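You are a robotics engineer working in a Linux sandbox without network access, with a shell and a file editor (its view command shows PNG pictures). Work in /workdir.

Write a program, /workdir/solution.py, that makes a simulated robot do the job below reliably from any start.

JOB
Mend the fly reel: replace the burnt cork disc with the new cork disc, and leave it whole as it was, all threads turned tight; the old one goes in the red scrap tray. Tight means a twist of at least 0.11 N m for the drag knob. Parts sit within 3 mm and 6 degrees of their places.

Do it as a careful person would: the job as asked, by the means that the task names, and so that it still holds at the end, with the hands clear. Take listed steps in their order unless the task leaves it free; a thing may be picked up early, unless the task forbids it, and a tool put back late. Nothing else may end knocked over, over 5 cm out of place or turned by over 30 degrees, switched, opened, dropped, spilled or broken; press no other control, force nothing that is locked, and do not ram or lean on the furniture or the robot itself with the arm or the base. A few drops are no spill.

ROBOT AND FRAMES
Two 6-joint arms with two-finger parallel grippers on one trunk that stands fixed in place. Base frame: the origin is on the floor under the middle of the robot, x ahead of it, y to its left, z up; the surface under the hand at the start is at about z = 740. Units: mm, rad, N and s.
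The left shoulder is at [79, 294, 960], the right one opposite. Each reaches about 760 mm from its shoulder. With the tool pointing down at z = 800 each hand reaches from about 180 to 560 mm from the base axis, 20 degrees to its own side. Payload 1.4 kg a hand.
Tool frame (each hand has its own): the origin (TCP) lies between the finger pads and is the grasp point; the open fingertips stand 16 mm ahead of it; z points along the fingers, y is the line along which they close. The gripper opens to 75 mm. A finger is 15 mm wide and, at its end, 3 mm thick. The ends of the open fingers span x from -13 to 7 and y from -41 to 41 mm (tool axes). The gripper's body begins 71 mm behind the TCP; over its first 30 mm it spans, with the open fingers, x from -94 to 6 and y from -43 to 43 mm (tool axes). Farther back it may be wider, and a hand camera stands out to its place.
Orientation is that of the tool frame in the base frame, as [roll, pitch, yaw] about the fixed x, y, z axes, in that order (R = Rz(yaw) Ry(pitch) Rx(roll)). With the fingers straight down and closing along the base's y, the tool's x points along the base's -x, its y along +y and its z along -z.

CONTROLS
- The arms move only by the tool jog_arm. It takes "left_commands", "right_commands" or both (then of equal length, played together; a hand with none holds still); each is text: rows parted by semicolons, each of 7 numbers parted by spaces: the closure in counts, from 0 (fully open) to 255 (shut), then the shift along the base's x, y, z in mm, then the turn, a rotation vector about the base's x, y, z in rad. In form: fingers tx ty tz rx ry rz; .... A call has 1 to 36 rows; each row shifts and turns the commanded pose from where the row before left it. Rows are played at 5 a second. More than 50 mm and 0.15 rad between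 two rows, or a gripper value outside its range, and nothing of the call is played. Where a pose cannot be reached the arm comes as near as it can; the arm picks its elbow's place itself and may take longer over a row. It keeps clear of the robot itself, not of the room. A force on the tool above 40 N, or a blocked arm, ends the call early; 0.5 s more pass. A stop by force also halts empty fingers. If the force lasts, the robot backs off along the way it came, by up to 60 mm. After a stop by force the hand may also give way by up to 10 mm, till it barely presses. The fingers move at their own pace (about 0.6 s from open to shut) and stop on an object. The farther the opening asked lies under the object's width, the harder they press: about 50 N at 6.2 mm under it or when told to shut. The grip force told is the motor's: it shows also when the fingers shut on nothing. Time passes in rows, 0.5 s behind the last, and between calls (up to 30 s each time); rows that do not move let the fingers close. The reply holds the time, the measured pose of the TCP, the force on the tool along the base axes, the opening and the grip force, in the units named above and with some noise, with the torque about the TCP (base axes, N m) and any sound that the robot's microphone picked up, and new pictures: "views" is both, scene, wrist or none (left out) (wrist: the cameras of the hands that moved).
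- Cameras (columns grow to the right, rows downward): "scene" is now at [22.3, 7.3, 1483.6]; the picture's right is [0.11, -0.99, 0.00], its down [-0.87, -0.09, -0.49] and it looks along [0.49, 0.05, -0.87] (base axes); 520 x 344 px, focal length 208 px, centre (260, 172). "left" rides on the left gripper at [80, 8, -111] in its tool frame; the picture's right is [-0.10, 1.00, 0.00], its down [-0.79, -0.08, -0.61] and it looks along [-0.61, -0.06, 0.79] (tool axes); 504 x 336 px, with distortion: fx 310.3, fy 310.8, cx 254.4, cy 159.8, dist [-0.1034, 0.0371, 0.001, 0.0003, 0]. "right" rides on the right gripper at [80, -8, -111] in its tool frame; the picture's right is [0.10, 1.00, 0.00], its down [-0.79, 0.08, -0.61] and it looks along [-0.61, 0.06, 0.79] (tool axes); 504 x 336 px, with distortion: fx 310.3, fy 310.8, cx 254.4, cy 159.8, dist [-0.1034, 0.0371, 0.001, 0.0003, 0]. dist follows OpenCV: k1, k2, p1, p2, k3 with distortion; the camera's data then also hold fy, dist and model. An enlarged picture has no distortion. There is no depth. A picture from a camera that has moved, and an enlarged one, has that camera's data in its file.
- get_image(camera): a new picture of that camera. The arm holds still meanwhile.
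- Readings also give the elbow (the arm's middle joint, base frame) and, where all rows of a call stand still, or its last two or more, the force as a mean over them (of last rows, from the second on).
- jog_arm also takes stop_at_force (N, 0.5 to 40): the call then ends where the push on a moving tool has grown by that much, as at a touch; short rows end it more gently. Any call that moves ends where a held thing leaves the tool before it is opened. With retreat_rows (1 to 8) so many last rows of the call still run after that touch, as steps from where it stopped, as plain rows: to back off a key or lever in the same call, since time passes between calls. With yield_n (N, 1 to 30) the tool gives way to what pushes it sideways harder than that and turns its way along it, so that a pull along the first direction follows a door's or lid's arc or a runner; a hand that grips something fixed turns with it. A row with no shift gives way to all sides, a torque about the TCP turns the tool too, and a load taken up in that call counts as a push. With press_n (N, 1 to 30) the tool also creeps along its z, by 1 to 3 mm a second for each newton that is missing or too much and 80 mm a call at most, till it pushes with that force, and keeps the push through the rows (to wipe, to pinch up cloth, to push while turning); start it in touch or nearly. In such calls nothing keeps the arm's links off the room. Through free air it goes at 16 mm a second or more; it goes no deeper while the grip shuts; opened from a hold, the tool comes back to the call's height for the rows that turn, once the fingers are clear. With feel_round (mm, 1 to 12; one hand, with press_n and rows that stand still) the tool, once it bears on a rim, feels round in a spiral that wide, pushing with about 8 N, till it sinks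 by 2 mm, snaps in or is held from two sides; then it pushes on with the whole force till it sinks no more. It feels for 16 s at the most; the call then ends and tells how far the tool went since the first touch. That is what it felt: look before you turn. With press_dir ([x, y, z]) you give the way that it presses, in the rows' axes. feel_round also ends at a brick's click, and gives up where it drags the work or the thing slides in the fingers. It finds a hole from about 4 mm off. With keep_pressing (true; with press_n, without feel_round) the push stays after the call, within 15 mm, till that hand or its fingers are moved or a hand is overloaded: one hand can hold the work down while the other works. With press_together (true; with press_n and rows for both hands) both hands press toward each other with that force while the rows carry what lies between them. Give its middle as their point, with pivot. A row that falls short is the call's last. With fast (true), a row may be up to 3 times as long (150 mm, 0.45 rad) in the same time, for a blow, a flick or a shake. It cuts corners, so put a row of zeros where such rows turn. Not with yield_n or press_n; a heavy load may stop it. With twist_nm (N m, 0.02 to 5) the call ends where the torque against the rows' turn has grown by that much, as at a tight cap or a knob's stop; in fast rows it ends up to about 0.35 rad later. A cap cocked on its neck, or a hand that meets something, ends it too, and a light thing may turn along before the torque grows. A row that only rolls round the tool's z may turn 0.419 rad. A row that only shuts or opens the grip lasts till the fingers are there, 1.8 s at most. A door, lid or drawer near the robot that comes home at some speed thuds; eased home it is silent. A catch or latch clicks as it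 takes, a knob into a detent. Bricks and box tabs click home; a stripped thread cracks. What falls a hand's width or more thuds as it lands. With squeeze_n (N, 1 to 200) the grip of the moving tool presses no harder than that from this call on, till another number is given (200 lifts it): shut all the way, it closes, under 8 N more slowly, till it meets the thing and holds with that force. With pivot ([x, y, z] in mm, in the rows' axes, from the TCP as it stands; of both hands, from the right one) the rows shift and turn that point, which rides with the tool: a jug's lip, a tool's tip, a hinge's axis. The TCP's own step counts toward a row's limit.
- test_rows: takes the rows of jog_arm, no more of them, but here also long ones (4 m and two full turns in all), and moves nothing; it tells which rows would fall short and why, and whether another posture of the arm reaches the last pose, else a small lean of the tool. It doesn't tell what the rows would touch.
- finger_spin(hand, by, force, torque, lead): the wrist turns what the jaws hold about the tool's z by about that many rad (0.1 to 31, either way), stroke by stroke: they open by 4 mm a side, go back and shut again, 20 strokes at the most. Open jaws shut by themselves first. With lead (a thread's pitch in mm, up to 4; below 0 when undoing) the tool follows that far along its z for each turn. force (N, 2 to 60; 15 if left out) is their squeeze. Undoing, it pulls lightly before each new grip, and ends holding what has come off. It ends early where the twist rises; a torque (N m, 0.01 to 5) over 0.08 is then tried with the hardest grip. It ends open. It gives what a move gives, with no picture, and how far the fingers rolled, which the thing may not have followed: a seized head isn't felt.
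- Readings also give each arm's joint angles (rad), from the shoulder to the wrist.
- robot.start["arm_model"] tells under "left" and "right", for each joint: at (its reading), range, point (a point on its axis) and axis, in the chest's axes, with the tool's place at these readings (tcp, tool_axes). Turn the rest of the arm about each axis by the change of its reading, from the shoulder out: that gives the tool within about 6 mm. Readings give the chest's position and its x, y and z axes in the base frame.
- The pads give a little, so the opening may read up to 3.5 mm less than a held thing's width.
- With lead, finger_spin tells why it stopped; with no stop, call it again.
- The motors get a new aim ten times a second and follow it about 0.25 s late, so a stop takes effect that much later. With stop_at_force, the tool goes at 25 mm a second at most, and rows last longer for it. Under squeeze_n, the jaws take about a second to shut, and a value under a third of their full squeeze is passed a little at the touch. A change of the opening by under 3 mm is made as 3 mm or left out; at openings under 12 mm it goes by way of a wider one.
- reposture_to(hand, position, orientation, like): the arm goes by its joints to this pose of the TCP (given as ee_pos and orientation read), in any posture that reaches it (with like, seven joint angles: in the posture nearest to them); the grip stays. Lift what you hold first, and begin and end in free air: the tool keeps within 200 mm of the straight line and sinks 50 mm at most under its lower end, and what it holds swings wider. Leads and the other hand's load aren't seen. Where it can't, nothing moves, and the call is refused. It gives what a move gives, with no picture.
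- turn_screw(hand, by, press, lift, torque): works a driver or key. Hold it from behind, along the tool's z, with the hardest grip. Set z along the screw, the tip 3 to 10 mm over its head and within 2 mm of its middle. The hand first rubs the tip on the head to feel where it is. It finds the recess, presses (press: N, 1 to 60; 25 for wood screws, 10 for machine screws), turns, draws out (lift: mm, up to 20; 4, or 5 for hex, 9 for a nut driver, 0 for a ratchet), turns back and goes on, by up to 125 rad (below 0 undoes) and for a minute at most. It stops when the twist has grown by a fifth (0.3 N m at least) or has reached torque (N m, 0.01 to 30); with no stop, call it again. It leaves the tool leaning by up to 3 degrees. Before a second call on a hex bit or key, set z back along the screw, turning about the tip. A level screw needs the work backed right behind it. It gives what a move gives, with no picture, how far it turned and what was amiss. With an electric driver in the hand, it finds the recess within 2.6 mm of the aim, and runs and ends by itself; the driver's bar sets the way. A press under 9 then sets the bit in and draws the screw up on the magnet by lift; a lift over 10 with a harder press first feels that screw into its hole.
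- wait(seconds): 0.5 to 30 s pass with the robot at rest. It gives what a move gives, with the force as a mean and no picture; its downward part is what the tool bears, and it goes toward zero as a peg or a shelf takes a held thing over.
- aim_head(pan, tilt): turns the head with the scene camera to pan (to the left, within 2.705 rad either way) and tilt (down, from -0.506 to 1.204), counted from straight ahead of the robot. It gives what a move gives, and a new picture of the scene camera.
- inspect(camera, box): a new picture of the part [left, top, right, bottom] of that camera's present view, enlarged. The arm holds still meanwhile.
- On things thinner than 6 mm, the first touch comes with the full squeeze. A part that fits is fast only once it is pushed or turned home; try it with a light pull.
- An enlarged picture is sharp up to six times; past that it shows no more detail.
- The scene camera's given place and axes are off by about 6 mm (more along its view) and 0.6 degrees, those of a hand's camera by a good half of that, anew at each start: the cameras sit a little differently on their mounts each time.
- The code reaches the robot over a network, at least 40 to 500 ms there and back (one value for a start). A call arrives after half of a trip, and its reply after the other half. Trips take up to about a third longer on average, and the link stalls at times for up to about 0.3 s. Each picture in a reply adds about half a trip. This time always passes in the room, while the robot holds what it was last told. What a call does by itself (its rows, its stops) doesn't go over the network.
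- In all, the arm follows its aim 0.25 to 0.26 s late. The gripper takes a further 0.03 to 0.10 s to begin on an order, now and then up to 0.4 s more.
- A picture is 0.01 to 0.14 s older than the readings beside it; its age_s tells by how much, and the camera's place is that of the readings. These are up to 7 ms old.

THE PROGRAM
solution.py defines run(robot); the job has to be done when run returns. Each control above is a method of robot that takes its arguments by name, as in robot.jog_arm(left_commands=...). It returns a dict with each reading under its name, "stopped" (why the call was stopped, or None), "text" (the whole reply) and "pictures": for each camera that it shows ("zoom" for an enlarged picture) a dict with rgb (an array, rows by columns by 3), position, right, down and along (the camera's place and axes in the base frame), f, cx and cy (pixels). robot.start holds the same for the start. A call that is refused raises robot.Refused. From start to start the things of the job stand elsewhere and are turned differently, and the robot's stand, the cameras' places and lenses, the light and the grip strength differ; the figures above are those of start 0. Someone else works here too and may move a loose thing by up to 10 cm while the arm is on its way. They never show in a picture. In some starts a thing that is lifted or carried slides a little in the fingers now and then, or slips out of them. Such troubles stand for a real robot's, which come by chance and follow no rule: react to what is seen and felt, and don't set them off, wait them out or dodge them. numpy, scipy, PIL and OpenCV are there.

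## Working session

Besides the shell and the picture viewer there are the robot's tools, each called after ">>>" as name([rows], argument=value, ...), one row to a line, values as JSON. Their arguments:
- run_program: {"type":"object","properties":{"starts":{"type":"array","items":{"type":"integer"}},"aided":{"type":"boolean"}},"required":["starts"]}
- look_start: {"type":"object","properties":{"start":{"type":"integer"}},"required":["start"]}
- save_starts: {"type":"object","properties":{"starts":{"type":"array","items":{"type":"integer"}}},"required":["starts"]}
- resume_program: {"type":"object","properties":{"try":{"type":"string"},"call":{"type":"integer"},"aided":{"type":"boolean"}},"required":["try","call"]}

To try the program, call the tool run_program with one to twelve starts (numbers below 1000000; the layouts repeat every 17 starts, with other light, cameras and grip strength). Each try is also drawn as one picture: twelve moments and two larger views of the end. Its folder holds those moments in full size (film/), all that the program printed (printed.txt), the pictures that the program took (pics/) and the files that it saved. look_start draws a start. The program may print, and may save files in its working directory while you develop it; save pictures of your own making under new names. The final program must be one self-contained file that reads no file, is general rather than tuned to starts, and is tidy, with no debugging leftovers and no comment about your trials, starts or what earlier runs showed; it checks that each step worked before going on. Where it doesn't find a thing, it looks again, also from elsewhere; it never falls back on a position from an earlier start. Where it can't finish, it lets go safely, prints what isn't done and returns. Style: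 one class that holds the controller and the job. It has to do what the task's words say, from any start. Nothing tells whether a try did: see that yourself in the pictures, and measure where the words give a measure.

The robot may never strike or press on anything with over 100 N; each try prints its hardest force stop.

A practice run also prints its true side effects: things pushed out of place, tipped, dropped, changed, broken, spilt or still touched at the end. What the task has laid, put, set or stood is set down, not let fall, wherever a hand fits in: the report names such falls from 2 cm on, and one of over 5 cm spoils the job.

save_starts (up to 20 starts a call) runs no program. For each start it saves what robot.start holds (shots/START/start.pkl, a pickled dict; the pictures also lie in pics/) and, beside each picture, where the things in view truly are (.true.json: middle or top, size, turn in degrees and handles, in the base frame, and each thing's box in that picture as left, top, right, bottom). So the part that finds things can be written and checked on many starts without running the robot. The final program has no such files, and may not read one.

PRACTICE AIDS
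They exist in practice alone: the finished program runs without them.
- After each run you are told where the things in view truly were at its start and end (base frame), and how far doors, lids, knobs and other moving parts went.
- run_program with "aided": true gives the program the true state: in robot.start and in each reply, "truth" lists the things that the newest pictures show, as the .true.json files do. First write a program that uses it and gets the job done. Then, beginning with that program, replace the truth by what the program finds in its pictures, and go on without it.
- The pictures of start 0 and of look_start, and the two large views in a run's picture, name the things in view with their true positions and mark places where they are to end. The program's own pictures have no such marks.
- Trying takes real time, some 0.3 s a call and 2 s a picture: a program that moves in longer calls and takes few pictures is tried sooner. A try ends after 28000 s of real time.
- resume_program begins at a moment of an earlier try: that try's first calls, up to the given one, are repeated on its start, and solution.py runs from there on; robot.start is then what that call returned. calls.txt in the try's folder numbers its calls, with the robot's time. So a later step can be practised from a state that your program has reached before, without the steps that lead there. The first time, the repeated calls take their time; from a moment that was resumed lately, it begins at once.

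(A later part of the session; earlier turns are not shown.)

```bash
cd /workdir && cat dev/tt.py; ls runs/018_start4; grep -E "truth|PICK|PUT|TIGHT|turned" runs/018_start4/out.txt | cut -c1-230 | head -130
```

```text
"""compact table of the tightening"""
import sys,re,ast,glob
for d in sorted(glob.glob(f'/workdir/runs/{sys.argv[1]}_start*')):
    L=open(d+'/out.txt').read().split('\n'); i=[k for k,l in enumerate(L) if 'PUT ON knob' in l]
    if not i: continue
    out=[]; last=None; f0=None
    for l in L[i[-1]:]:
        if 'rise of knob' in l: r=l.split()[4]
        if 'turned t' in l: tz=ast.literal_eval(re.search(r' T (\[.*?\])',l).group(1))[2]; out.append(f'[{tz}]')
        if 'truth' in l and 'reel spool' in l:
            T={t[0]:t[2] for t in ast.literal_eval(l[l.index('['):])}; f=T['reel frame']; f0=f if f0 is None else f0
            w=lambda a:round((a+180)%360-180)
            out.append(f"r{r} k{w(T['drag knob']-f)} f{w(f-f0)} s{w(T['reel spool']-f)}")
    print(d[-8:],' '.join(out[-int(sys.argv[2]) if len(sys.argv)>2 else 0:]))
calls.txt
film
film.png
log.pkl
out.txt
pics
printed.txt
solution.py
52    truth [('reel frame', [349.0, 56.0, 769.0], -122.0, 0), ('reel spool', [344.0, 60.0, 771.0], -122.0, 0), ('drag knob', [344.0, 60.0, 797.0], -122.0, 0)]
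54 turned t 121.7 [335.6   68.03 805.23] [ 0.42  0.03 57.03] F [1.3, -2.5, 6.3] T [0.11, 0.29, -0.04] gap 26.1 52.8
66    truth [('reel frame', [348.0, 58.0, 769.0], -122.0, 0), ('reel spool', [343.0, 61.0, 771.0], -122.0, 0), ('drag knob', [343.0, 61.0, 797.0], 72.0, 0)]
68 turned t 154.5 [336.07  69.57 806.79] [ 0.72 -0.18 56.6 ] F [1.1, -0.8, 6.9] T [-0.07, 0.05, -0.08] gap 26.7 52.9
75    truth [('reel frame', [348.0, 58.0, 769.0], -122.0, 0), ('reel spool', [343.0, 62.0, 771.0], -122.0, 0), ('drag knob', [343.0, 62.0, 798.0], -94.0, 0)]
77 turned t 180.9 [335.16  68.03 807.37] [ 1.11  0.08 56.4 ] F [2.0, -1.5, 7.3] T [-0.1, -0.07, -0.06] gap 26.1 53.2
89    truth [('reel frame', [348.0, 59.0, 769.0], -122.0, 0), ('reel spool', [342.0, 62.0, 771.0], -122.0, 0), ('drag knob', [342.0, 62.0, 799.0], 101.0, 0)]
91 turned t 214.9 [335.99  69.91 808.24] [ 0.34 -0.57 57.14] F [0.4, -1.4, 9.6] T [0.23, 0.02, -0.02] gap 26.7 53.5
98    truth [('reel frame', [348.0, 59.0, 769.0], -122.0, 0), ('reel spool', [343.0, 62.0, 771.0], -121.0, 0), ('drag knob', [343.0, 62.0, 799.0], -65.0, 0)]
100 turned t 241.3 [335.51  69.86 808.44] [ 1.24 -0.17 56.26] F [0.3, -1.3, 6.8] T [-0.09, -0.26, 0.0] gap 26.1 52.9
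107    truth [('reel frame', [348.0, 59.0, 769.0], -121.0, 0), ('reel spool', [343.0, 62.0, 771.0], -121.0, 0), ('drag knob', [342.0, 62.0, 800.0], 130.0, 0)]
109 turned t 267.6 [333.65  69.65 808.79] [ 1.01 -0.19 56.66] F [-0.1, -0.7, 6.2] T [-0.27, -0.2, -0.06] gap 26.7 53.2
118    truth [('reel frame', [346.0, 60.0, 769.0], -120.0, 0), ('reel spool', [341.0, 63.0, 771.0], -120.0, 0), ('drag knob', [341.0, 63.0, 800.0], -36.0, 0)]
120 turned t 296.4 [333.43  70.68 808.78] [ 0.8  -0.5  56.74] F [1.7, -1.2, 7.4] T [0.01, -0.18, -0.05] gap 26.1 52.7
129    truth [('reel frame', [345.0, 60.0, 769.0], -120.0, 0), ('reel spool', [340.0, 63.0, 771.0], -119.0, 0), ('drag knob', [340.0, 63.0, 801.0], 159.0, 0)]
131 turned t 326.0 [333.51  70.6  809.58] [ 0.61 -0.24 57.  ] F [1.2, -2.4, 6.8] T [0.06, 0.06, -0.02] gap 26.7 52.8
137    truth [('reel frame', [344.0, 61.0, 769.0], -119.0, 0), ('reel spool', [339.0, 63.0, 771.0], -119.0, 0), ('drag knob', [339.0, 63.0, 801.0], -6.0, 0)]
139 turned t 350.6 [331.87  70.3  811.39] [ 0.88  0.07 56.91] F [1.1, -1.1, 7.4] T [-0.02, 0.11, -0.02] gap 26.4 52.9
146    truth [('reel frame', [345.0, 61.0, 769.0], -119.0, 0), ('reel spool', [339.0, 64.0, 771.0], -119.0, 0), ('drag knob', [339.0, 64.0, 802.0], -171.0, 0)]
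148 turned t 376.7 [331.53  71.24 811.4 ] [ 0.81  0.23 56.59] F [0.1, -1.7, 6.8] T [-0.04, -0.01, -0.03] gap 26.7 53.7
157    truth [('reel frame', [343.0, 62.0, 769.0], -119.0, 0), ('reel spool', [338.0, 65.0, 771.0], -119.0, 0), ('drag knob', [338.0, 65.0, 802.0], 23.0, 0)]
159 turned t 405.6 [330.45  72.3  812.28] [ 1.01 -0.11 56.49] F [0.9, -1.0, 7.7] T [-0.1, -0.25, 0.01] gap 26.4 52.8
167    truth [('reel frame', [342.0, 62.0, 769.0], -119.0, 0), ('reel spool', [337.0, 65.0, 771.0], -119.0, 0), ('drag knob', [337.0, 65.0, 803.0], -143.0, 0)]
169 turned t 433.6 [329.93  73.02 811.86] [ 0.79 -0.27 56.77] F [1.7, -1.9, 6.8] T [0.02, 0.0, -0.06] gap 26.7 53.0
177    truth [('reel frame', [342.0, 62.0, 769.0], -119.0, 0), ('reel spool', [337.0, 65.0, 771.0], -119.0, 0), ('drag knob', [337.0, 65.0, 803.0], 52.0, 0)]
179 turned t 461.4 [329.47  72.35 811.81] [ 1.3  -0.17 56.6 ] F [1.9, -1.9, 6.6] T [-0.01, 0.07, -0.04] gap 26.4 53.4
187    truth [('reel frame', [342.0, 62.0, 769.0], -118.0, 0), ('reel spool', [337.0, 65.0, 771.0], -118.0, 0), ('drag knob', [337.0, 65.0, 803.0], -112.0, 0)]
187 PICK knob left
203    truth [('reel frame', [342.0, 62.0, 769.0], -118.0, 0), ('drag knob', [338.0, 65.0, 819.0], -112.0, 0)]
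215    truth [('drag knob', [266.0, 164.0, 749.0], -111.0, 0)]
215 PICK spool left
230    truth [('reel frame', [342.0, 63.0, 769.0], -119.0, 0), ('reel spool', [335.0, 66.0, 831.0], -119.0, 0)]
242    truth [('reel spool', [257.0, -22.0, 762.0], -118.0, 0)]
242 PICK plate left
256    truth [('reel frame', [343.0, 64.0, 769.0], -119.0, 0), ('ratchet plate', [337.0, 67.0, 814.0], -118.0, 0)]
268    truth [('ratchet plate', [242.0, 106.0, 746.0], -120.0, 0)]
270 PICK burnt cork right
288    truth [('reel frame', [343.0, 63.0, 769.0], -118.0, 0), ('burnt cork disc', [337.0, 65.0, 810.0], -118.0, 0)]
302    truth [('burnt cork disc', [415.0, -194.0, 748.0], -153.0, 0)]
304 PICK new cork left
316    truth [('reel frame', [343.0, 63.0, 769.0], -118.0, 0), ('new cork disc', [352.0, 342.0, 817.0], -102.0, 1)]
317 PUT ON new cork
336    truth [('reel frame', [344.0, 63.0, 769.0], -118.0, 0), ('new cork disc', [338.0, 66.0, 756.0], -152.0, 0)]
336 PICK plate left
371    truth [('reel frame', [344.0, 63.0, 769.0], -118.0, 0), ('ratchet plate', [243.0, 107.0, 815.0], -119.0, 0)]
372 PUT ON plate
391    truth [('reel frame', [344.0, 61.0, 769.0], -118.0, 0), ('ratchet plate', [339.0, 64.0, 766.0], -121.0, 0)]
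391 PICK spool left
405    truth [('reel frame', [344.0, 61.0, 769.0], -118.0, 0), ('reel spool', [257.0, -22.0, 829.0], -119.0, 0)]
406 PUT ON spool
427    truth [('reel frame', [345.0, 62.0, 769.0], -118.0, 0), ('reel spool', [340.0, 65.0, 771.0], -118.0, 0)]
427 PICK knob left
440    truth [('reel frame', [345.0, 62.0, 769.0], -118.0, 0), ('drag knob', [266.0, 166.0, 819.0], -109.0, 2)]
441 PUT ON knob
455    truth [('reel frame', [345.0, 62.0, 769.0], -118.0, 0), ('drag knob', [340.0, 65.0, 803.0], -116.0, 0)]
471    truth [('reel frame', [345.0, 62.0, 769.0], -118.0, 0), ('reel spool', [340.0, 66.0, 771.0], -118.0, 0), ('drag knob', [340.0, 65.0, 803.0], -116.0, 0)]
473 turned t 1034.6 [331.59  71.78 812.49] [  -0.37   -0.7  -137.2 ] F [0.6, -0.6, 10.0] T [0.1, 0.14, 0.04] gap 26.4 52.6
484    truth [('reel frame', [345.0, 62.0, 769.0], -119.0, 0), ('reel spool', [340.0, 65.0, 771.0], -118.0, 0), ('drag knob', [340.0, 65.0, 802.0], 50.0, 0)]
486 turned t 1066.8 [332.25  72.25 811.54] [  -0.72   -0.65 -136.92] F [-0.7, -0.1, 10.0] T [0.04, -0.03, 0.09] gap 26.4 52.8
493    truth [('reel frame', [345.0, 63.0, 769.0], -119.0, 0), ('reel spool', [340.0, 66.0, 771.0], -119.0, 0), ('drag knob', [340.0, 66.0, 802.0], -146.0, 0)]
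495 turned t 1093.1 [331.37  73.   810.48] [  -0.89   -0.64 -136.12] F [-0.8, -1.4, 9.7] T [0.13, -0.11, 0.04] gap 26.4 53.4
508    truth [('reel frame', [345.0, 64.0, 769.0], -121.0, 0), ('reel spool', [340.0, 67.0, 771.0], -121.0, 0), ('drag knob', [340.0, 67.0, 801.0], 21.0, 0)]
510 turned t 1128.8 [331.93  73.94 811.33] [  -0.84   -0.56 -136.41] F [-0.6, -0.5, 9.8] T [-0.01, -0.05, 0.1] gap 26.7 52.6
517    truth [('reel frame', [345.0, 64.0, 769.0], -123.0, 0), ('reel spool', [340.0, 67.0, 771.0], -123.0, 0), ('drag knob', [340.0, 67.0, 801.0], -175.0, 0)]
519 turned t 1155.0 [333.    76.51 810.02] [  -0.87   -0.04 -135.61] F [-0.7, -0.6, 8.1] T [-0.04, -0.35, 0.03] gap 26.4 53.4
529    truth [('reel frame', [345.0, 66.0, 769.0], -126.0, 0), ('reel spool', [340.0, 70.0, 771.0], -125.0, 0), ('drag knob', [340.0, 70.0, 800.0], -8.0, 0)]
531 turned t 1186.5 [333.84  76.82 810.85] [  -1.39   -0.07 -136.01] F [0.3, -0.2, 8.8] T [-0.11, -0.32, 0.05] gap 26.7 53.3
552    truth [('reel frame', [346.0, 67.0, 769.0], -127.0, 0), ('reel spool', [341.0, 70.0, 771.0], -127.0, 0), ('drag knob', [341.0, 70.0, 800.0], 157.0, 0)]
554 turned t 1234.1 [333.65  77.43 808.44] [  -0.97   -0.26 -135.76] F [-0.6, -0.4, 8.7] T [-0.1, -0.34, 0.06] gap 26.4 53.0
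566    truth [('reel frame', [346.0, 68.0, 769.0], -129.0, 0), ('reel spool', [342.0, 71.0, 771.0], -129.0, 0), ('drag knob', [342.0, 71.0, 799.0], -37.0, 0)]
568 turned t 1268.3 [333.49  79.59 808.2 ] [  -0.86   -0.15 -135.71] F [0.0, -0.7, 9.1] T [-0.19, -0.21, 0.06] gap 26.7 52.7
580    truth [('reel frame', [346.0, 69.0, 769.0], -132.0, 0), ('reel spool', [341.0, 73.0, 771.0], -131.0, 0), ('drag knob', [341.0, 73.0, 799.0], 129.0, 0)]
582 turned t 1302.3 [332.83  84.68 809.14] [  -1.99    0.36 -135.36] F [-0.5, -0.3, 9.4] T [-0.09, -0.29, 0.06] gap 26.1 52.7
600    truth [('reel frame', [344.0, 74.0, 769.0], -139.0, 0), ('reel spool', [340.0, 79.0, 771.0], -138.0, 0), ('drag knob', [340.0, 79.0, 798.0], -62.0, 0)]
602 turned t 1345.8 [330.93  84.81 807.73] [   0.15   -0.74 -135.42] F [0.6, -0.9, 11.1] T [0.22, 0.22, 0.07] gap 26.7 53.1
609    truth [('reel frame', [344.0, 74.0, 769.0], -139.0, 0), ('reel spool', [339.0, 79.0, 771.0], -138.0, 0), ('drag knob', [340.0, 79.0, 798.0], 103.0, 0)]
611 turned t 1372.0 [331.56  87.58 806.84] [  -1.21   -0.03 -134.29] F [-0.2, 0.0, 7.9] T [-0.14, -0.26, 0.07] gap 26.1 53.2
623    truth [('reel frame', [343.0, 77.0, 769.0], -143.0, 0), ('reel spool', [339.0, 82.0, 771.0], -142.0, 0), ('drag knob', [339.0, 82.0, 797.0], -91.0, 0)]
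625 turned t 1399.1 [333.06  87.89 805.08] [ -0.14   0.21 -37.45] F [0.1, -1.4, 14.8] T [0.24, 0.01, 0.05] gap 26.4 53.1
634    truth [('reel frame', [344.0, 78.0, 769.0], -143.0, 0), ('reel spool', [340.0, 83.0, 771.0], -142.0, 0), ('drag knob', [340.0, 82.0, 797.0], -109.0, 0)]
634    TIGHT 0.6 0.05 0.0
636 turned t 1417.6 [333.    87.23 805.74] [ -0.09   0.11 -45.32] F [-0.5, -0.1, 14.4] T [0.06, 0.01, 0.03] gap 26.4 53.3
641    truth [('reel frame', [344.0, 78.0, 769.0], -143.0, 0), ('reel spool', [340.0, 83.0, 771.0], -143.0, 0), ('drag knob', [340.0, 82.0, 797.0], -125.0, 0)]
641    TIGHT 0.0 0.03 0.0
643 turned t 1429.8 [333.42  88.43 804.79] [ -0.31   0.21 -45.49] F [0.3, -1.9, 16.1] T [0.3, -0.05, 0.05] gap 26.7 52.5
649    truth [('reel frame', [344.0, 78.0, 769.0], -144.0, 0), ('reel spool', [340.0, 83.0, 771.0], -143.0, 0), ('drag knob', [340.0, 83.0, 797.0], -141.0, 0)]
649    TIGHT 0.7 0.05 0.0
651 turned t 1443.5 [333.33  88.62 803.19] [ -0.35   0.38 -44.41] F [-0.1, -0.6, 14.8] T [0.17, 0.0, 0.14] gap 26.7 53.2
662    truth [('reel frame', [344.0, 79.0, 769.0], -145.0, 0), ('reel spool', [340.0, 85.0, 771.0], -144.0, 0), ('drag knob', [340.0, 84.0, 797.0], -157.0, 0)]
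662    TIGHT 1.4 0.14 0.0
664 turned t 1464.9 [333.39  90.43 804.85] [ -0.27   0.56 -44.41] F [-1.1, -0.8, 16.5] T [0.14, -0.17, 0.21] gap 26.4 53.1
677    truth [('reel frame', [345.0, 82.0, 769.0], -147.0, 0), ('reel spool', [342.0, 87.0, 771.0], -147.0, 0), ('drag knob', [342.0, 87.0, 797.0], -175.0, 0)]
677    TIGHT 2.4 0.21 0.0
679 turned t 1489.7 [332.97  94.87 804.24] [ -0.16   1.2  -44.29] F [-1.2, -0.8, 13.5] T [0.12, -0.05, 0.19] gap 26.1 52.9
694    truth [('reel frame', [343.0, 86.0, 769.0], -155.0, 0), ('reel spool', [340.0, 92.0, 771.0], -155.0, 0), ('drag knob', [340.0, 91.0, 797.0], 177.0, 0)]
694    TIGHT 8.0 0.19 0.0
```

```bash
cd /workdir && awk '$1>=318 && $1<=372' runs/018_start15/out.txt | cut -c1-200 | head -50; echo ------; awk '$1>=245 && $1<=290' runs/018_start6/out.txt | cut -c1-200 | head -40
```

```text
318    down 40 [ 0.21 -0.49 43.69] [-1.0, 1.2, 1.1]
319    down 40 [ 0.2   0.5  38.91] [0.0, 0.6, 1.1]
320    down 32 [-0.32  0.1  29.93] [0.2, 0.8, 1.5]
321    down 24 [ 0.29 -0.09 24.84] [-0.8, 1.4, -0.2]
322    down 16 [ 0.67 -0.46 15.34] [0.6, 0.5, 1.3]
323    down 12 [-0.08  0.02 11.09] [0.8, -2.2, 0.8]
324 pressed t 655.3 [ 330.05 -121.55  769.  ] [ -0.24 -11.49 -57.6 ] F [5.1, -7.3, 1.3] T [0.08, -0.02, 0.01] gap 40.5 15.3
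328   see reel 0.8 [ 330.39 -124.81  740.54] [-0.07  0.12] -89.2 in tool [ 0.61  0.68 44.15]
328    rise of new cork -0.1 0.92
328    truth [('reel frame', [342.0, -113.0, 769.0], -90.0, 0), ('new cork disc', [335.0, -113.0, 756.0], -139.0, 0)]
330 PICK plate right
333   see plate 0.87 [287.47 -26.11 742.09] [0.01 0.  ] -89.6 in tool [-0.14 -0.32 94.52]
335   see plate 0.01 [286.64 -22.08 742.25] [-0.  0.] -89.6 in tool [-0.66  2.44 41.34]
335 TROUBLE the plate is no longer where it was
338 PICK plate right
341   see plate 0.06 [311.27 -21.56 742.4 ] [-0. -0.] -89.6 in tool [-19.03 -14.95  92.76]
343   see plate 0.67 [347.67 -24.26 746.69] [0.01 0.  ] -89.6 in tool [ -68.16 -134.23  142.15]
345   see plate 0.85 [350.28 -24.72 742.32] [0.02 0.02] -89.6 in tool [-0.63 -5.34 93.99]
347   see plate 0.88 [349.96 -24.31 742.49] [-0.   -0.02] -89.6 in tool [-0.24  0.39 41.39]
350   see plate 0.78 [349.45 -23.89 742.41] [-0.01 -0.03] -89.6 in tool [ 0.7   0.53 19.42]
351 gripped t 702.8 [349.88 -24.41 761.47] [ 0.02 -0.12 43.37] F [-0.9, -2.3, 0.8] T [0.01, 0.05, 0.04] gap 18.3 27.2
354    truth [('reel frame', [342.0, -113.0, 769.0], -90.0, 0), ('ratchet plate', [353.0, -16.0, 815.0], -96.0, 0)]
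355   see held plate 0.79 [349.96 -24.41 811.22] [-0.19 -0.08] -89.6 in tool [ 0.44  0.12 19.16]
355 PUT ON plate
357   see reel 0.84 [ 332.76 -124.18  741.07] [-0.01 -0.03] -89.9 in tool [ 0.52 -2.18 90.29]
360   see reel 0.79 [ 331.95 -122.85  741.03] [-0.01 -0.07] -89.7 in tool [ 0.54  1.13 90.18]
361   see held plate 0.77 [ 332.59 -124.1   812.52] [ 0.03 -0.12] -89.9 in tool [ 0.69 -0.   18.68]
362    down 66 [ 0.61  1.64 67.53] [1.2, 0.2, 0.5]
363    down 62 [-0.68  0.03 62.59] [1.6, 0.1, 0.2]
364    down 57 [-0.72 -1.2  56.33] [-1.2, -0.8, 0.3]
365    down 49 [ 0.38  0.87 49.71] [-1.2, 0.1, -0.4]
366    down 40 [ 0.22 -0.84 40.11] [-0.1, -0.1, 1.4]
367    down 32 [ 0.16  0.13 31.37] [-1.1, -0.7, 0.2]
368    down 24 [-0.01 -0.12 23.59] [-0.2, -0.6, -1.0]
369    down 20 [ 0.24  0.31 21.34] [-0.1, -0.6, 0.8]
370 pressed t 735.6 [ 332.53 -122.51  779.75] [ 0.03 -0.27 43.07] F [1.9, 1.9, 3.3] T [-0.07, 0.03, -0.03] gap 18.3 27.0
------
247   see spool 0.79 [262.72  21.01 739.44] [0.13 0.03] -94.3 in tool [-4.35 -0.89 63.44]
247    truth [('reel spool', [254.0, 21.0, 762.0], -94.0, 0)]
247    free place plate [342.5 120.  740. ] 43.976749420166016
247 PICK plate left
251   see reel 0.7 [386.31  25.57 740.95] [ 0.06 -0.02] -94.0 in tool [ 2.76  2.46 97.42]
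253   see reel 0.72 [386.08  25.23 740.9 ] [0.06 0.01] -94.1 in tool [ 0.68  0.03 61.14]
255   see reel 0.71 [385.92  25.02 740.92] [ 0.08 -0.02] -94.3 in tool [ 0.18  0.03 40.3 ]
256 gripped t 544.0 [386.07  25.27 780.4 ] [  0.01  -0.01 -39.93] F [1.9, -2.1, 0.7] T [0.02, -0.03, 0.03] gap 18.9 31.3
259    truth [('reel frame', [382.0, 25.0, 769.0], -95.0, 0), ('ratchet plate', [379.0, 23.0, 817.0], -94.0, 0)]
260   see held plate 0.52 [387.68  24.03 812.71] [-0.14  0.14] -94.4 in tool [ 0.6   0.2  18.53]
260 TROUBLE the plate does not sit straight in the fingers
260    free place plate [342.5 120.  740. ] 43.976749420166016
260 LAY plate [342.5 120.  740. ]
262   see held plate 0.65 [341.63 119.78 813.79] [ 0.08 -0.02] -94.3 in tool [-0.1   0.12 19.39]
263    down 45 [ 2.15 -1.29 47.23] [0.3, 0.5, 1.1]
264    down 25 [-0.52  0.09 25.49] [-0.2, 0.3, 0.6]
265    down 10 [0.46 0.11 9.66] [-0.3, 0.2, 0.7]
267 pressed t 565.9 [341.85 121.25 758.92] [ -0.04   0.14 -40.05] F [-5.1, 2.9, 4.4] T [0.06, -0.13, 0.05] gap 18.9 30.5
271   see plate 0.72 [342.38 121.13 739.79] [0.04 0.02] -94.4 in tool [-2.36  0.73 39.77]
271    truth [('ratchet plate', [334.0, 120.0, 746.0], -94.0, 0)]
273 PICK burnt cork right
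276   see reel 0.84 [385.22  26.36 740.55] [0.03 0.01] -95.0 in tool [ 1.48  1.81 94.22]
278   see reel 0.81 [385.1   26.29 740.55] [ 0.04 -0.05] -94.8 in tool [ 1.58  1.   51.4 ]
284   see reel 0.83 [385.77  25.57 740.46] [ 0.02 -0.06] -95.0 in tool [ 0.51 -1.11 27.26]
290   see reel 0.83 [385.72  25.17 740.76] [ 0.   -0.06] -95.0 in tool [-0.73 -0.23 28.4 ]
```

```bash
cd /workdir && awk '$1>=405 && $1<=460' runs/018_start13/out.txt | cut -c1-220 | head -50
```

```text
407   see reel 0.88 [400.81 -64.63 740.57] [-0.03 -0.01] -98.5 in tool [-3.88 -1.03 69.49]
407    rise of spool 0.05 0.89
407    truth [('reel frame', [413.0, -62.0, 769.0], -99.0, 0), ('reel spool', [406.0, -61.0, 771.0], -100.0, 0)]
407 PICK knob right
411   see knob 0.61 [ 300.81 -133.79  740.74] [-0.  0.] -99.8 in tool [ 0.64 -2.22 96.44]
414   see knob 0.83 [ 299.84 -133.27  740.62] [-0.01  0.  ] -99.8 in tool [-1.44  0.62 39.78]
419   see knob 0.88 [ 299.24 -132.53  740.42] [-0. -0.] -99.8 in tool [-0.87  0.85 20.15]
420 gripped t 914.4 [ 299.2  -133.71  760.57] [ 0.02  0.27 34.51] F [-0.3, -0.8, -0.1] T [0.05, -0.04, 0.0] gap 26.4 26.6
421   STOP jog_arm stopped in row 6 (right hand): the held thing left the tool; the commanded pose is now the measured one
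421 TROUBLE stopped in row 6 (right hand): the held thing left the tool; the commanded pose is now the measured one
422 TROUBLE the knob has slipped out of the fingers
424   lost knob [ 297.86 -134.42  740.  ] [400.81 -64.63 740.57]
425    truth [('drag knob', [309.0, -130.0, 749.0], -102.0, 0)]
427   see knob 0.57 [ 302.08 -135.04  740.68] [-0. -0.] -0.0 in tool [-2.29 -2.75 94.15]
427 PICK knob right
430   see knob 0.61 [ 302.41 -135.72  740.57] [0. 0.] 0.0 in tool [ 0.62 -2.56 95.3 ]
433   see knob 0.93 [ 301.72 -135.41  740.29] [-0.01 -0.01] -0.0 in tool [-0.28  0.52 38.95]
436   see knob 0.85 [ 301.14 -135.01  740.15] [-0. -0.] -0.0 in tool [-0.97  0.35 20.09]
437 gripped t 940.1 [ 300.98 -136.25  759.78] [-0.04  0.38 34.05] F [0.6, 0.8, -0.4] T [-0.01, 0.01, 0.0] gap 26.4 30.4
440    truth [('reel frame', [413.0, -62.0, 769.0], -99.0, 0), ('drag knob', [308.0, -131.0, 821.0], -102.0, 0)]
441   see held knob 0.84 [ 301.45 -136.01  809.96] [0.02 0.02] -0.1 in tool [-1.3   0.1  20.72]
441 PUT ON knob
443   see reel 0.88 [400.77 -64.04 740.07] [-0.04 -0.03] -98.3 in tool [ 3.03  0.55 92.03]
445   see reel 0.89 [401.06 -64.25 740.08] [-0.12 -0.07] -98.4 in tool [-2.07 -0.51 91.55]
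446   see held knob 0.95 [400.61 -63.98 811.27] [0.13 0.06] 0.5 in tool [-1.09 -0.07 20.36]
447    down 66 [-0.62  0.08 66.06] [0.2, 0.5, 0.4]
448    down 62 [ 0.34  0.28 64.66] [-0.4, 0.3, 0.8]
449    down 62 [-0.73 -0.36 60.39] [-0.6, -0.2, -0.2]
450    down 57 [ 0.34  0.2  56.69] [2.3, 1.0, 1.0]
451    down 54 [ 0.28  0.27 53.99] [0.5, 0.0, 0.7]
452 pressed t 967.1 [400.73 -64.51 813.95] [ 0.02  0.27 34.63] F [3.0, 2.5, 3.4] T [0.09, 0.01, 0.01] gap 26.4 30.6
456   see reel 0.88 [400.9  -64.08 740.19] [ 0.01 -0.04] -98.4 in tool [-4.82  0.   91.44]
456    rise of knob 6.65 0.87
456    truth [('reel frame', [412.0, -62.0, 769.0], -99.0, 0), ('drag knob', [407.0, -61.0, 803.0], -102.0, 0)]
459   see reel 0.87 [400.91 -63.67 740.13] [-0.02 -0.02] -98.4 in tool [-0.68  0.22 94.78]
```

```bash
cd /workdir && ls; ls dev; cat runs/018_start4/printed.txt | head -20
```

```text
dev
mont.py
pics
runs
shots
solution.py
start0
ba.py
base.py
build.sh
cal.py
cal2.py
core.py
devkit.py
devtail.py
e1.py
e10.py
e11.py
e12.py
e2.py
e3.py
e4.py
e5.py
e6.py
e7.py
e8.py
e9.py
ed.py
f2.py
f3.py
f4.py
fing.py
fing2.py
fit0.py
fit1.py
fric.py
job.py
job_v0.py
replay.py
s1.py
s2.py
s3.py
s4.py
sum.sh
tool.py
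tt.py
v.py
```

View /workdir/runs/018_start4/film.png

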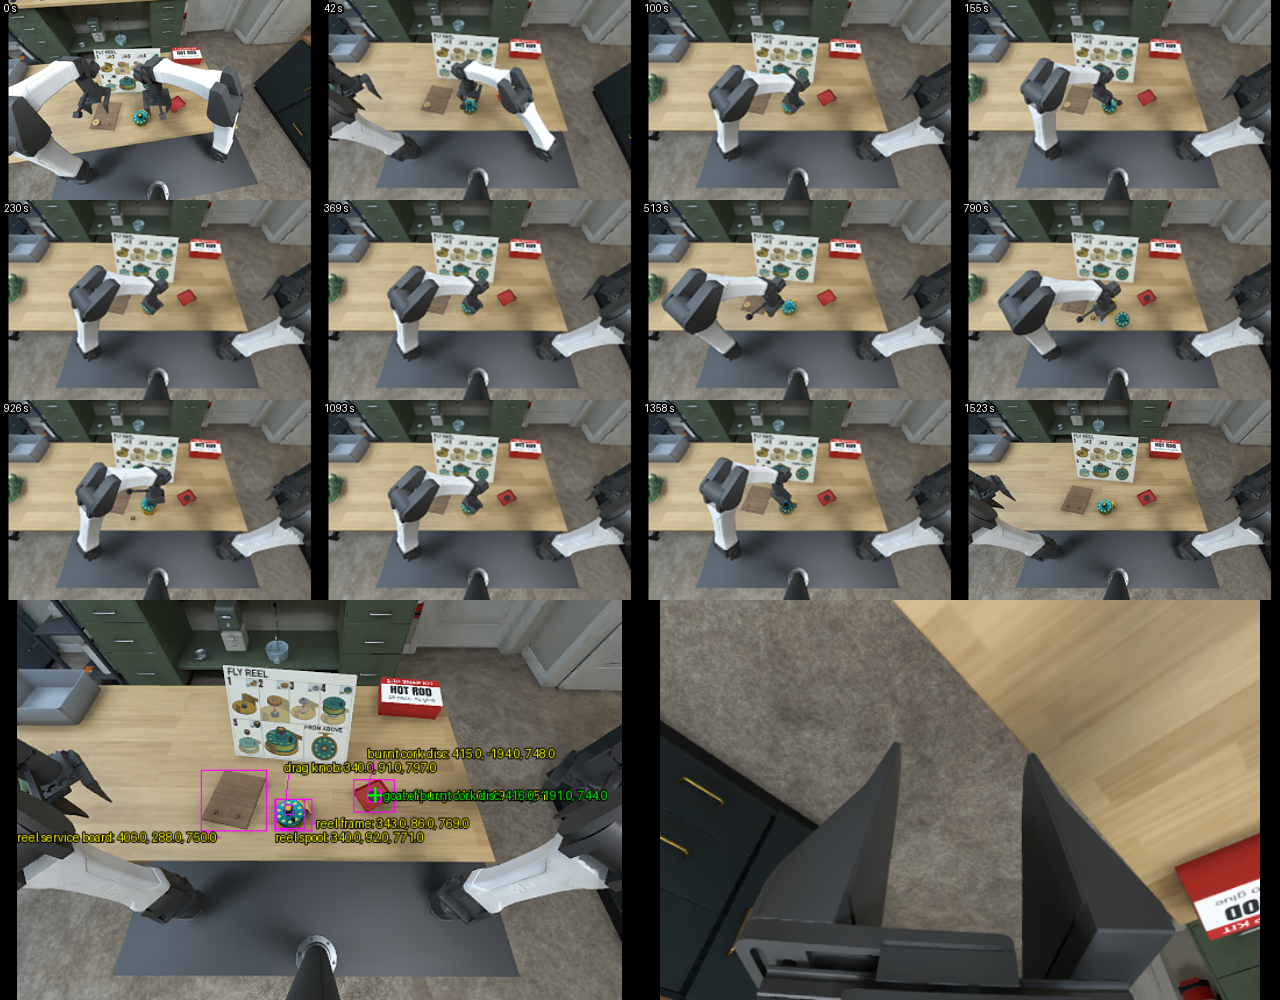

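```bash
cd /workdir && ls runs | awk -F_ '{print $1}' | uniq -c | tr '\n' ' '; echo; grep -l "left the tool" runs/*/out.txt; grep -h -B3 -A6 "STOP.*left the tool" runs/01[4-7]*/out.txt | cut -c1-190 | head -60
```

```text
      1 002       1 003       1 004       5 005       1 006       1 007       1 008       1 009       1 010       1 011      12 012       1 013       6 014       4 015      12 016       1 017       8 018 
runs/011_start0/out.txt
runs/014_start3/out.txt
runs/015_start0/out.txt
runs/016_start10/out.txt
runs/018_start13/out.txt
275   see reel 0.84 [327.92  -9.09 740.39] [-0.08  0.14] -59.2 in tool [-1.45  1.26 52.71]
282   see reel 0.85 [328.13  -8.76 740.56] [-0.1   0.11] -59.1 in tool [-0.66  0.7  53.57]
283 gripped t 412.2 [327.41  -9.39 793.76] [ 0.07  0.3  86.62] F [0.0, -0.2, -0.5] T [0.05, 0.0, 0.01] gap 33.2 35.7
285   STOP jog_arm stopped in row 6 (right hand): the held thing left the tool; the commanded pose is now the measured one
285 TROUBLE stopped in row 6 (right hand): the held thing left the tool; the commanded pose is now the measured one
290    truth [('reel frame', [333.0, -2.0, 769.0], -60.0, 0), ('new cork disc', [348.0, 362.0, 760.0], -104.0, 0), ('reel spool', [327.0, -5.0, 771.0], -58.0, 0), ('drag knob', [264.0, -110.
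291   see scene reel 0.32 [ 637.36 -101.23  737.23] [0.01 0.  ] -158.7
292   see scene reel 0.3 [659.07 189.63 737.9 ] [0.02 0.01] 108.3
293   see scene reel 0.29 [678.53  51.94 737.84] [0.01 0.02] 119.0
294   see scene reel 0.3 [672.16  23.36 738.01] [ 0.01 -0.  ] -10.0
--
414   see spool 0.74 [404.84 152.71 737.31] [ 0.16 -0.02] -110.3 in tool [-0.91 -0.27 64.7 ]
417   see spool 0.73 [404.92 153.47 738.76] [ 0.1  -0.03] -110.4 in tool [ 0.49 -0.08 43.65]
418 gripped t 565.1 [404.79 152.91 782.75] [  0.06  -0.14 -76.12] F [-1.6, 0.5, 1.3] T [0.01, 0.06, 0.01] gap 32.9 36.9
420   STOP jog_arm stopped in row 1 (left hand): the held thing left the tool; the commanded pose is now the measured one
420 TROUBLE stopped in row 1 (left hand): the held thing left the tool; the commanded pose is now the measured one
422   lost spool [402.9  153.68 740.  ] [372.79  15.14 741.64]
423    truth [('reel spool', [399.0, 145.0, 762.0], -113.0, 0)]
425   see spool 0.92 [401.35 156.8  737.43] [ 0.11 -0.04] -113.5 in tool [  3.45   3.29 100.05]
425 PICK spool left
428   see spool 0.92 [401.45 156.88 737.54] [ 0.12 -0.01] -113.5 in tool [-1.65  0.17 94.84]
--
237   see reel 0.81 [454.68 -51.3  740.24] [0.03 0.02] -108.3 in tool [ 1.04 -1.51 53.16]
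240   see reel 0.83 [454.43 -51.84 739.93] [0.14 0.08] -108.1 in tool [ 0.95 -0.79 53.5 ]
241 gripped t 382.9 [455.22 -50.65 793.74] [-0.02  0.06 61.13] F [-2.2, -1.1, 1.8] T [0.02, 0.02, -0.02] gap 32.6 35.7
244   STOP jog_arm stopped in row 5 (right hand): the held thing left the tool; the commanded pose is now the measured one
244 TROUBLE stopped in row 5 (right hand): the held thing left the tool; the commanded pose is now the measured one
245   lost spool [458.22 -51.89 740.  ] [454.43 -51.84 739.93]
246    truth [('reel spool', [452.0, -57.0, 771.0], -99.0, 0)]
248   see reel 0.89 [453.12 -52.75 739.96] [0.01 0.09] -99.2 in tool [ 2.48  0.55 96.72]
249   see reel 0.85 [453.37 -52.61 739.97] [0.08 0.15] -99.2 in tool [ 2.42  0.54 96.88]
249    rise of spool -0.1 0.87
```

```bash
cd /workdir && cat dev/replay.py dev/v.py dev/ed.py dev/sum.sh; tail -5 runs/018_start13/calls.txt | cut -c1-200
```

```text
"""dev-only: rebuild views of a run offline; free-dimension fits with Core-style shapes"""
import sys,glob,pickle,os
sys.path.insert(0,'/workdir/dev')
import job
from job import *
Core=ReelMender
from PIL import Image
from scipy.optimize import least_squares
np.set_printoptions(precision=2,suppress=True,linewidth=200)
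class Fake: pass
def open_run(d,cls=None):
    d=d if d[0]=='/' else '/workdir/runs/'+d; log,fits=pickle.load(open(d+'/log.pkl','rb'))
    files=sorted(f for f in glob.glob(d+'/pics/*.png') if not os.path.basename(f).startswith('000'))
    files.sort(key=lambda f:int(os.path.basename(f).split('_')[0])); k=0
    for c,p in log[0][3]['pictures'].items():
        if os.path.exists(f'{d}/pics/000_{c}.png'): p['rgb']=np.array(Image.open(f'{d}/pics/000_{c}.png').convert('RGB'))
    for e in log[1:]:
        for c,p in (e[3].get('pictures') or {}).items():
            p['file']=files[k] if k<len(files) else None; k+=1
    r=Fake(); r.start=log[0][3]; c=(cls or ReelMender)(r); c.log=log; c.fits=fits; c.dir=d
    c.p=c.seen=c.show=c.tr=lambda *a,**k:None
    c.truth={}
    for e in log:
        for t in e[3].get('truth') or []: c.truth.setdefault(t['name'],t)
    return c
def get(c,n):
    """view of log entry n, with the controller's state of that time"""
    e=c.log[n]; p=dict(list(e[3]['pictures'].values())[0]); p['rgb']=np.array(Image.open(p['file']).convert('RGB'))
    c.now=[x[3] for x in c.log[:n+1] if 'left_ee_pos' in x[3]][-1]
    for k,x in e[4].items(): setattr(c,k,x.copy() if isinstance(x,(dict,list)) else x)
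    v=c.view(p,e[2].get('camera') in('left','right')); v['n']=n; return v
def samples(shape,eye):
    P,T=[],[]
    for x,y,r,z,*a in shape.get('rings',()):
        a0,a1=np.radians(a) if a else (0,2*np.pi); n=int(shape.get('n',60)); t=a0+(np.arange(n)+.5)*(a1-a0)/n
        P.append(np.c_[x+r*np.cos(t),y+r*np.sin(t),0*t+z]); T.append(np.c_[-np.sin(t),np.cos(t),0*t])
    L=[np.array(l,float) for l in shape.get('lines',())]
    for r,lo,hi in shape.get('flanks',()):
        for s in(-1,1):
            t=np.arctan2(eye[1],eye[0])+s*np.arccos(min(1,r/norm(eye[:2]))); L.append(np.array([[r*np.cos(t),r*np.sin(t),z] for z in(lo,hi)]))
    for l in L:
        for a,b in zip(l[:-1],l[1:]):
            P.append(a+np.outer((np.arange(10)+.5)/10,b-a)); T.append(np.tile((b-a)/norm(b-a),(10,1)))
    return np.vstack(P),np.vstack(T)
def pix(v,shape,F):
    eye=carry(inv(F),v['camera'][:3,3]); P,T=samples(shape,eye); return Core.project(v,carry(F,P)),P,T,eye
def match(v,shape,F,rng):
    uv,P,T,eye=pix(v,shape,F); t=Core.project(v,carry(F,P+.1*T))-uv; n=t[:,::-1]*[-1,1]/norm(t,axis=1)[:,None]
    H,W=v['free'].shape; ok=~Core.hidden(P,eye,shape.get('solids',()))&np.all((uv>3)&(uv<[W-4,H-4]),1)
    ok[ok]=v['free'][uv[ok,1].astype(int),uv[ok,0].astype(int)]>0
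    s=np.arange(-rng,rng+.01,.25); X=(uv[:,None]+s[:,None]*n[:,None]-.5).astype(np.float32)
    gx,gy=[cv2.remap(g,X[...,0],X[...,1],cv2.INTER_CUBIC,borderMode=cv2.BORDER_REPLICATE) for g in v['slopes']]
    nx,ny=n.T[:,:,None,None]; gn,gt=norm(gx*nx+gy*ny,axis=2),norm(gx*ny-gy*nx,axis=2)
    pk=np.zeros_like(gn,bool); pk[:,1:-1]=(gn[:,1:-1]>=gn[:,:-2])&(gn[:,1:-1]>gn[:,2:])
    sc=np.where(pk&(gn>2*gt)&(gn>2.5),np.minimum(gn,15)*np.exp(-.5*(s/(rng*.6))**2),0)
    return ok&(sc.max(1)>0),uv+s[sc.argmax(1)][:,None]*n,n,ok
def bump(F,x): return pose(turn(x[3:]/100)@F[:3,:3],F[:3,3]+x[:3])
def ba(models,dm,free,views,Fs,rngs=(8,6,4,3,2,2),sd=(3,3,3,.4,.4,2)):
    dm=dict(dm); F0=list(Fs); X=np.zeros((len(views),6))
    if callable(models): models=[models]*len(views)
    for it,rng in enumerate(rngs):
        M=[match(v,m(dm),bump(F,x),rng) for v,F,x,m in zip(views,F0,X,models)]; fr=free if it else []
        def un(x): return {**dm,**dict(zip(fr,x[:len(fr)]))},x[len(fr):].reshape(-1,6)
        def res(x):
            d,Y=un(x)
            return np.concatenate([((pix(v,mo(d),bump(F,y))[0]-m[1])*m[2]).sum(1)[m[0]] for v,F,y,m,mo in zip(views,F0,Y,M,models)]+[.05*(x[:len(fr)]-[dm[k] for k in fr]),(Y/sd).ravel()])
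        r=least_squares(res,np.r_[[dm[k] for k in fr],X.ravel()],loss='cauchy',f_scale=rng/5,x_scale='jac',max_nfev=8); dm,X=un(r.x)
    print('med',np.median(abs(r.fun)).round(2),{k:round(float(dm[k]),2) for k in free})
    return dm,[bump(F,x) for F,x in zip(F0,X)]
def draw(v,shape,F,s=1.5):
    uv,P,T,eye=pix(v,shape,F); im=cv2.resize(v['rgb'],None,fx=s,fy=s,interpolation=cv2.INTER_CUBIC)
    for u in uv[~Core.hidden(P,eye,shape.get('solids',()))]:
        if abs(u).max()<5000: cv2.circle(im,(int(u[0]*s),int(u[1]*s)),1,(255,0,255),-1)
    cv2.putText(im,str(v.get('n','')),(3,14),0,.5,(255,255,255)); return im
def sheet(ims,f='/tmp/a.png',cols=3):
    h=max(i.shape[0] for i in ims);w=max(i.shape[1] for i in ims); M=np.zeros((h*((len(ims)+cols-1)//cols),w*cols,3),np.uint8)
    for k,i in enumerate(ims): M[h*(k//cols):h*(k//cols)+i.shape[0],w*(k%cols):w*(k%cols)+i.shape[1]]=i
    Image.fromarray(M).save(f)
def onz(v,uv,z):
    d=np.c_[(np.atleast_2d(uv)-v['centre'])/v['f'],np.ones(len(np.atleast_2d(uv)))]@v['camera'][:3,:3].T; e=v['camera'][:3,3]
    return e+d*((z-e[2])/d[:,2])[:,None]
"""v.py run:idx,idx ... -> /tmp/a.png with masks and the fitted shape"""
from replay import *
ims=[]; sc=float(os.environ.get('S',.9))
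for a in sys.argv[1:]:
    r,ns=a.split(':'); c=open_run(r.replace('_','_start'))
    for n in map(int,ns.split(',')):
        v=get(c,n); fs=[f for f in c.fits if f[0]==n]
        if 'tool' in v and not (fs and fs[0][1].startswith('held')): v=c.past_held(v)
        if not os.environ.get('RAW'): v['rgb']=np.where(v['free'][...,None]>0,v['rgb'],v['rgb']*.75+[0,0,50]).astype(np.uint8)
        im=None
        if fs and not os.environ.get('RAW'):
            nm=fs[0][1].replace('held ','').replace('scene ','')
            if nm!='tray': im=draw(v,{**c.shape(nm),'n':24},fs[0][2],sc)
        if im is None: im=cv2.resize(v['rgb'],None,fx=sc,fy=sc,interpolation=cv2.INTER_AREA)
        cv2.putText(im,f'{r}:{n} '+(f'{fs[0][1]} {fs[0][3]:.2f}' if fs else ''),(40,14),0,.5,(255,255,255)); ims.append(im)
sheet(ims,cols=int(os.environ.get('C',3)))
s=open('/workdir/dev/job.py').read()
def rep(a,b):
    global s
    assert s.count(a)==1,(s.count(a),a)
    s=s.replace(a,b)
def section(start,end,new):
    global s
    assert s.count(start)==1,(s.count(start),start)
    i=s.index(start); j=s.index(end,i+1); s=s[:i]+new+s[j:]
def save(): open('/workdir/dev/job.py','w').write(s)
#!/bin/bash
# sum.sh NNN [pattern]
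P=${2:-"TROUBLE|lost|DONE|Error"}
for d in /workdir/runs/$1_start*; do echo "== ${d##*start}: $(grep -E "$P" $d/out.txt | sed 's/stopped in row [0-9]* //; s/; the commanded pose is now the measured one//; s/  */ /g' | cut -c1-110 | awk '{printf "%s | ", $0}')"; done
651 1398.9 s inspect
652 1401.1 s jog_arm
653 1403.2 s jog_arm
654 1404.8 s jog_arm
655 1410.0 s jog_arm
```

```bash
cd /workdir && awk '$1>=552 && $1<=625' runs/018_start4/out.txt | grep -E "gripped|turned|see reel" | cut -c1-150 | head -40; for d in runs/018_*; do python3 - $d <<'E'
import sys,ast
L=open(sys.argv[1]+'/out.txt').read().split('\n'); o=[]; 
def fr(l): return [t for t in ast.literal_eval(l[l.index('['):]) if t[0]=='reel frame']
T=[(i,fr(l)[0]) for i,l in enumerate(L) if 'truth' in l and fr(l)]
marks=[0]+[next(i for i,l in enumerate(L) if k in l) for k in ('PICK knob','PUT ON knob','TIGHT')]+[len(L)]
f0=T[0][1]
for m in marks[1:]:
    f=[t for i,t in T if i<m][-1]; o.append(f'({f[1][0]-f0[1][0]:.0f},{f[1][1]-f0[1][1]:.0f},{f[2]-f0[2]:.0f}°)')
print(sys.argv[1][-8:],*o)
E
done
```

```text
552   see reel 0.79 [335.49  76.48 738.93] [-0.07 -0.07] -126.0 in tool [ 0.25  0.57 70.18]
553 gripped t 1226.5 [335.87  76.11 809.15] [-0.1  -0.02 58.28] F [-0.2, 0.8, 0.4] T [-0.05, 0.02, 0.0] gap 26.4 53.5
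554 turned t 1234.1 [333.65  77.43 808.44] [  -0.97   -0.26 -135.76] F [-0.6, -0.4, 8.7] T [-0.1, -0.34, 0.06] gap 26.4 53.0
564   see reel 0.85 [336.78  78.73 739.18] [-0.18  0.05] -128.2 in tool [-1.58  0.88 70.16]
566   see reel 0.83 [336.79  78.71 739.29] [-0.19  0.  ] -128.1 in tool [-0.32  0.37 70.17]
567 gripped t 1260.8 [336.83  78.48 809.43] [ 0.01  0.14 58.41] F [-1.0, -0.3, -0.4] T [-0.06, -0.03, 0.03] gap 26.7 53.3
568 turned t 1268.3 [333.49  79.59 808.2 ] [  -0.86   -0.15 -135.71] F [0.0, -0.7, 9.1] T [-0.19, -0.21, 0.06] gap 26.7 52.7
576   see reel 0.83 [336.19  80.36 739.29] [-0.2   0.02] -130.2 in tool [ 0.03  1.63 69.07]
580   see reel 0.82 [335.94  80.13 739.13] [-0.21  0.06] -130.1 in tool [ 1.02 -0.06 69.81]
581 gripped t 1294.8 [336.27  80.54 809.36] [ 0.03 -0.07 58.39] F [-1.3, 0.0, 0.2] T [-0.09, -0.04, 0.01] gap 26.4 53.2
582 turned t 1302.3 [332.83  84.68 809.14] [  -1.99    0.36 -135.36] F [-0.5, -0.3, 9.4] T [-0.09, -0.29, 0.06] gap 26.1 52.7
591   see reel 0.86 [334.51  86.   738.9 ] [-0.19  0.01] -137.3 in tool [-3.72  4.43 70.4 ]
597   see reel 0.85 [334.29  85.76 739.16] [-0.17 -0.02] -137.3 in tool [ 1.56  0.92 69.89]
600   see reel 0.85 [333.82  85.1  738.79] [-0.19 -0.01] -137.5 in tool [ 1.21 -0.69 70.61]
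601 gripped t 1338.2 [334.56  85.45 809.11] [ 0.07  0.17 58.99] F [1.3, -0.9, 1.1] T [0.02, 0.05, -0.03] gap 26.7 53.2
602 turned t 1345.8 [330.93  84.81 807.73] [   0.15   -0.74 -135.42] F [0.6, -0.9, 11.1] T [0.22, 0.22, 0.07] gap 26.7 53.1
609   see reel 0.86 [334.39  85.68 739.41] [-0.17  0.01] -137.5 in tool [-0.23  0.53 67.66]
610 gripped t 1364.5 [334.06  84.93 807.31] [-0.1   0.1  59.33] F [0.9, 0.2, 0.4] T [-0.03, 0.05, -0.06] gap 26.1 53.7
611 turned t 1372.0 [331.56  87.58 806.84] [  -1.21   -0.03 -134.29] F [-0.2, 0.0, 7.9] T [-0.14, -0.26, 0.07] gap 26.1 53.2
618   see reel 0.81 [334.04  87.72 739.31] [-0.04 -0.  ] -141.1 in tool [ 1.75  0.95 69.02]
623   see reel 0.85 [334.05  88.01 739.5 ] [-0.07  0.01] -141.2 in tool [ 0.28 -0.59 68.57]
624 gripped t 1395.8 [334.03  88.09 808.13] [ -0.02  -0.02 -20.79] F [-0.7, 0.9, -0.2] T [0.06, -0.06, 0.02] gap 26.4 52.8
625 turned t 1399.1 [333.06  87.89 805.08] [ -0.14   0.21 -37.45] F [0.1, -1.4, 14.8] T [0.24, 0.01, 0.05] gap 26.4 53.1
_start13 (0,-2,1°) (-4,-3,2°) (-12,-6,1°) (-17,-4,-15°)
_start14 (0,-3,2°) (-3,-3,1°) (-9,-7,-3°) (-14,-8,-23°)
_start15 (-4,-5,7°) (-5,-5,6°) (-11,3,-2°) (-13,4,-9°)
_start16 (-1,0,3°) (-2,2,2°) (0,7,-3°) (1,13,-19°)
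_start22 (2,-2,1°) (-1,-7,2°) (-3,-9,0°) (-3,-10,-14°)
_start27 (-2,-2,2°) (-3,-4,2°) (-10,-10,1°) (-13,-10,-14°)
8_start4 (-7,6,4°) (-4,6,4°) (-5,22,-21°) (-6,30,-33°)
8_start6 (-3,-1,3°) (-3,1,2°) (-3,6,0°) (-2,9,-7°)
```

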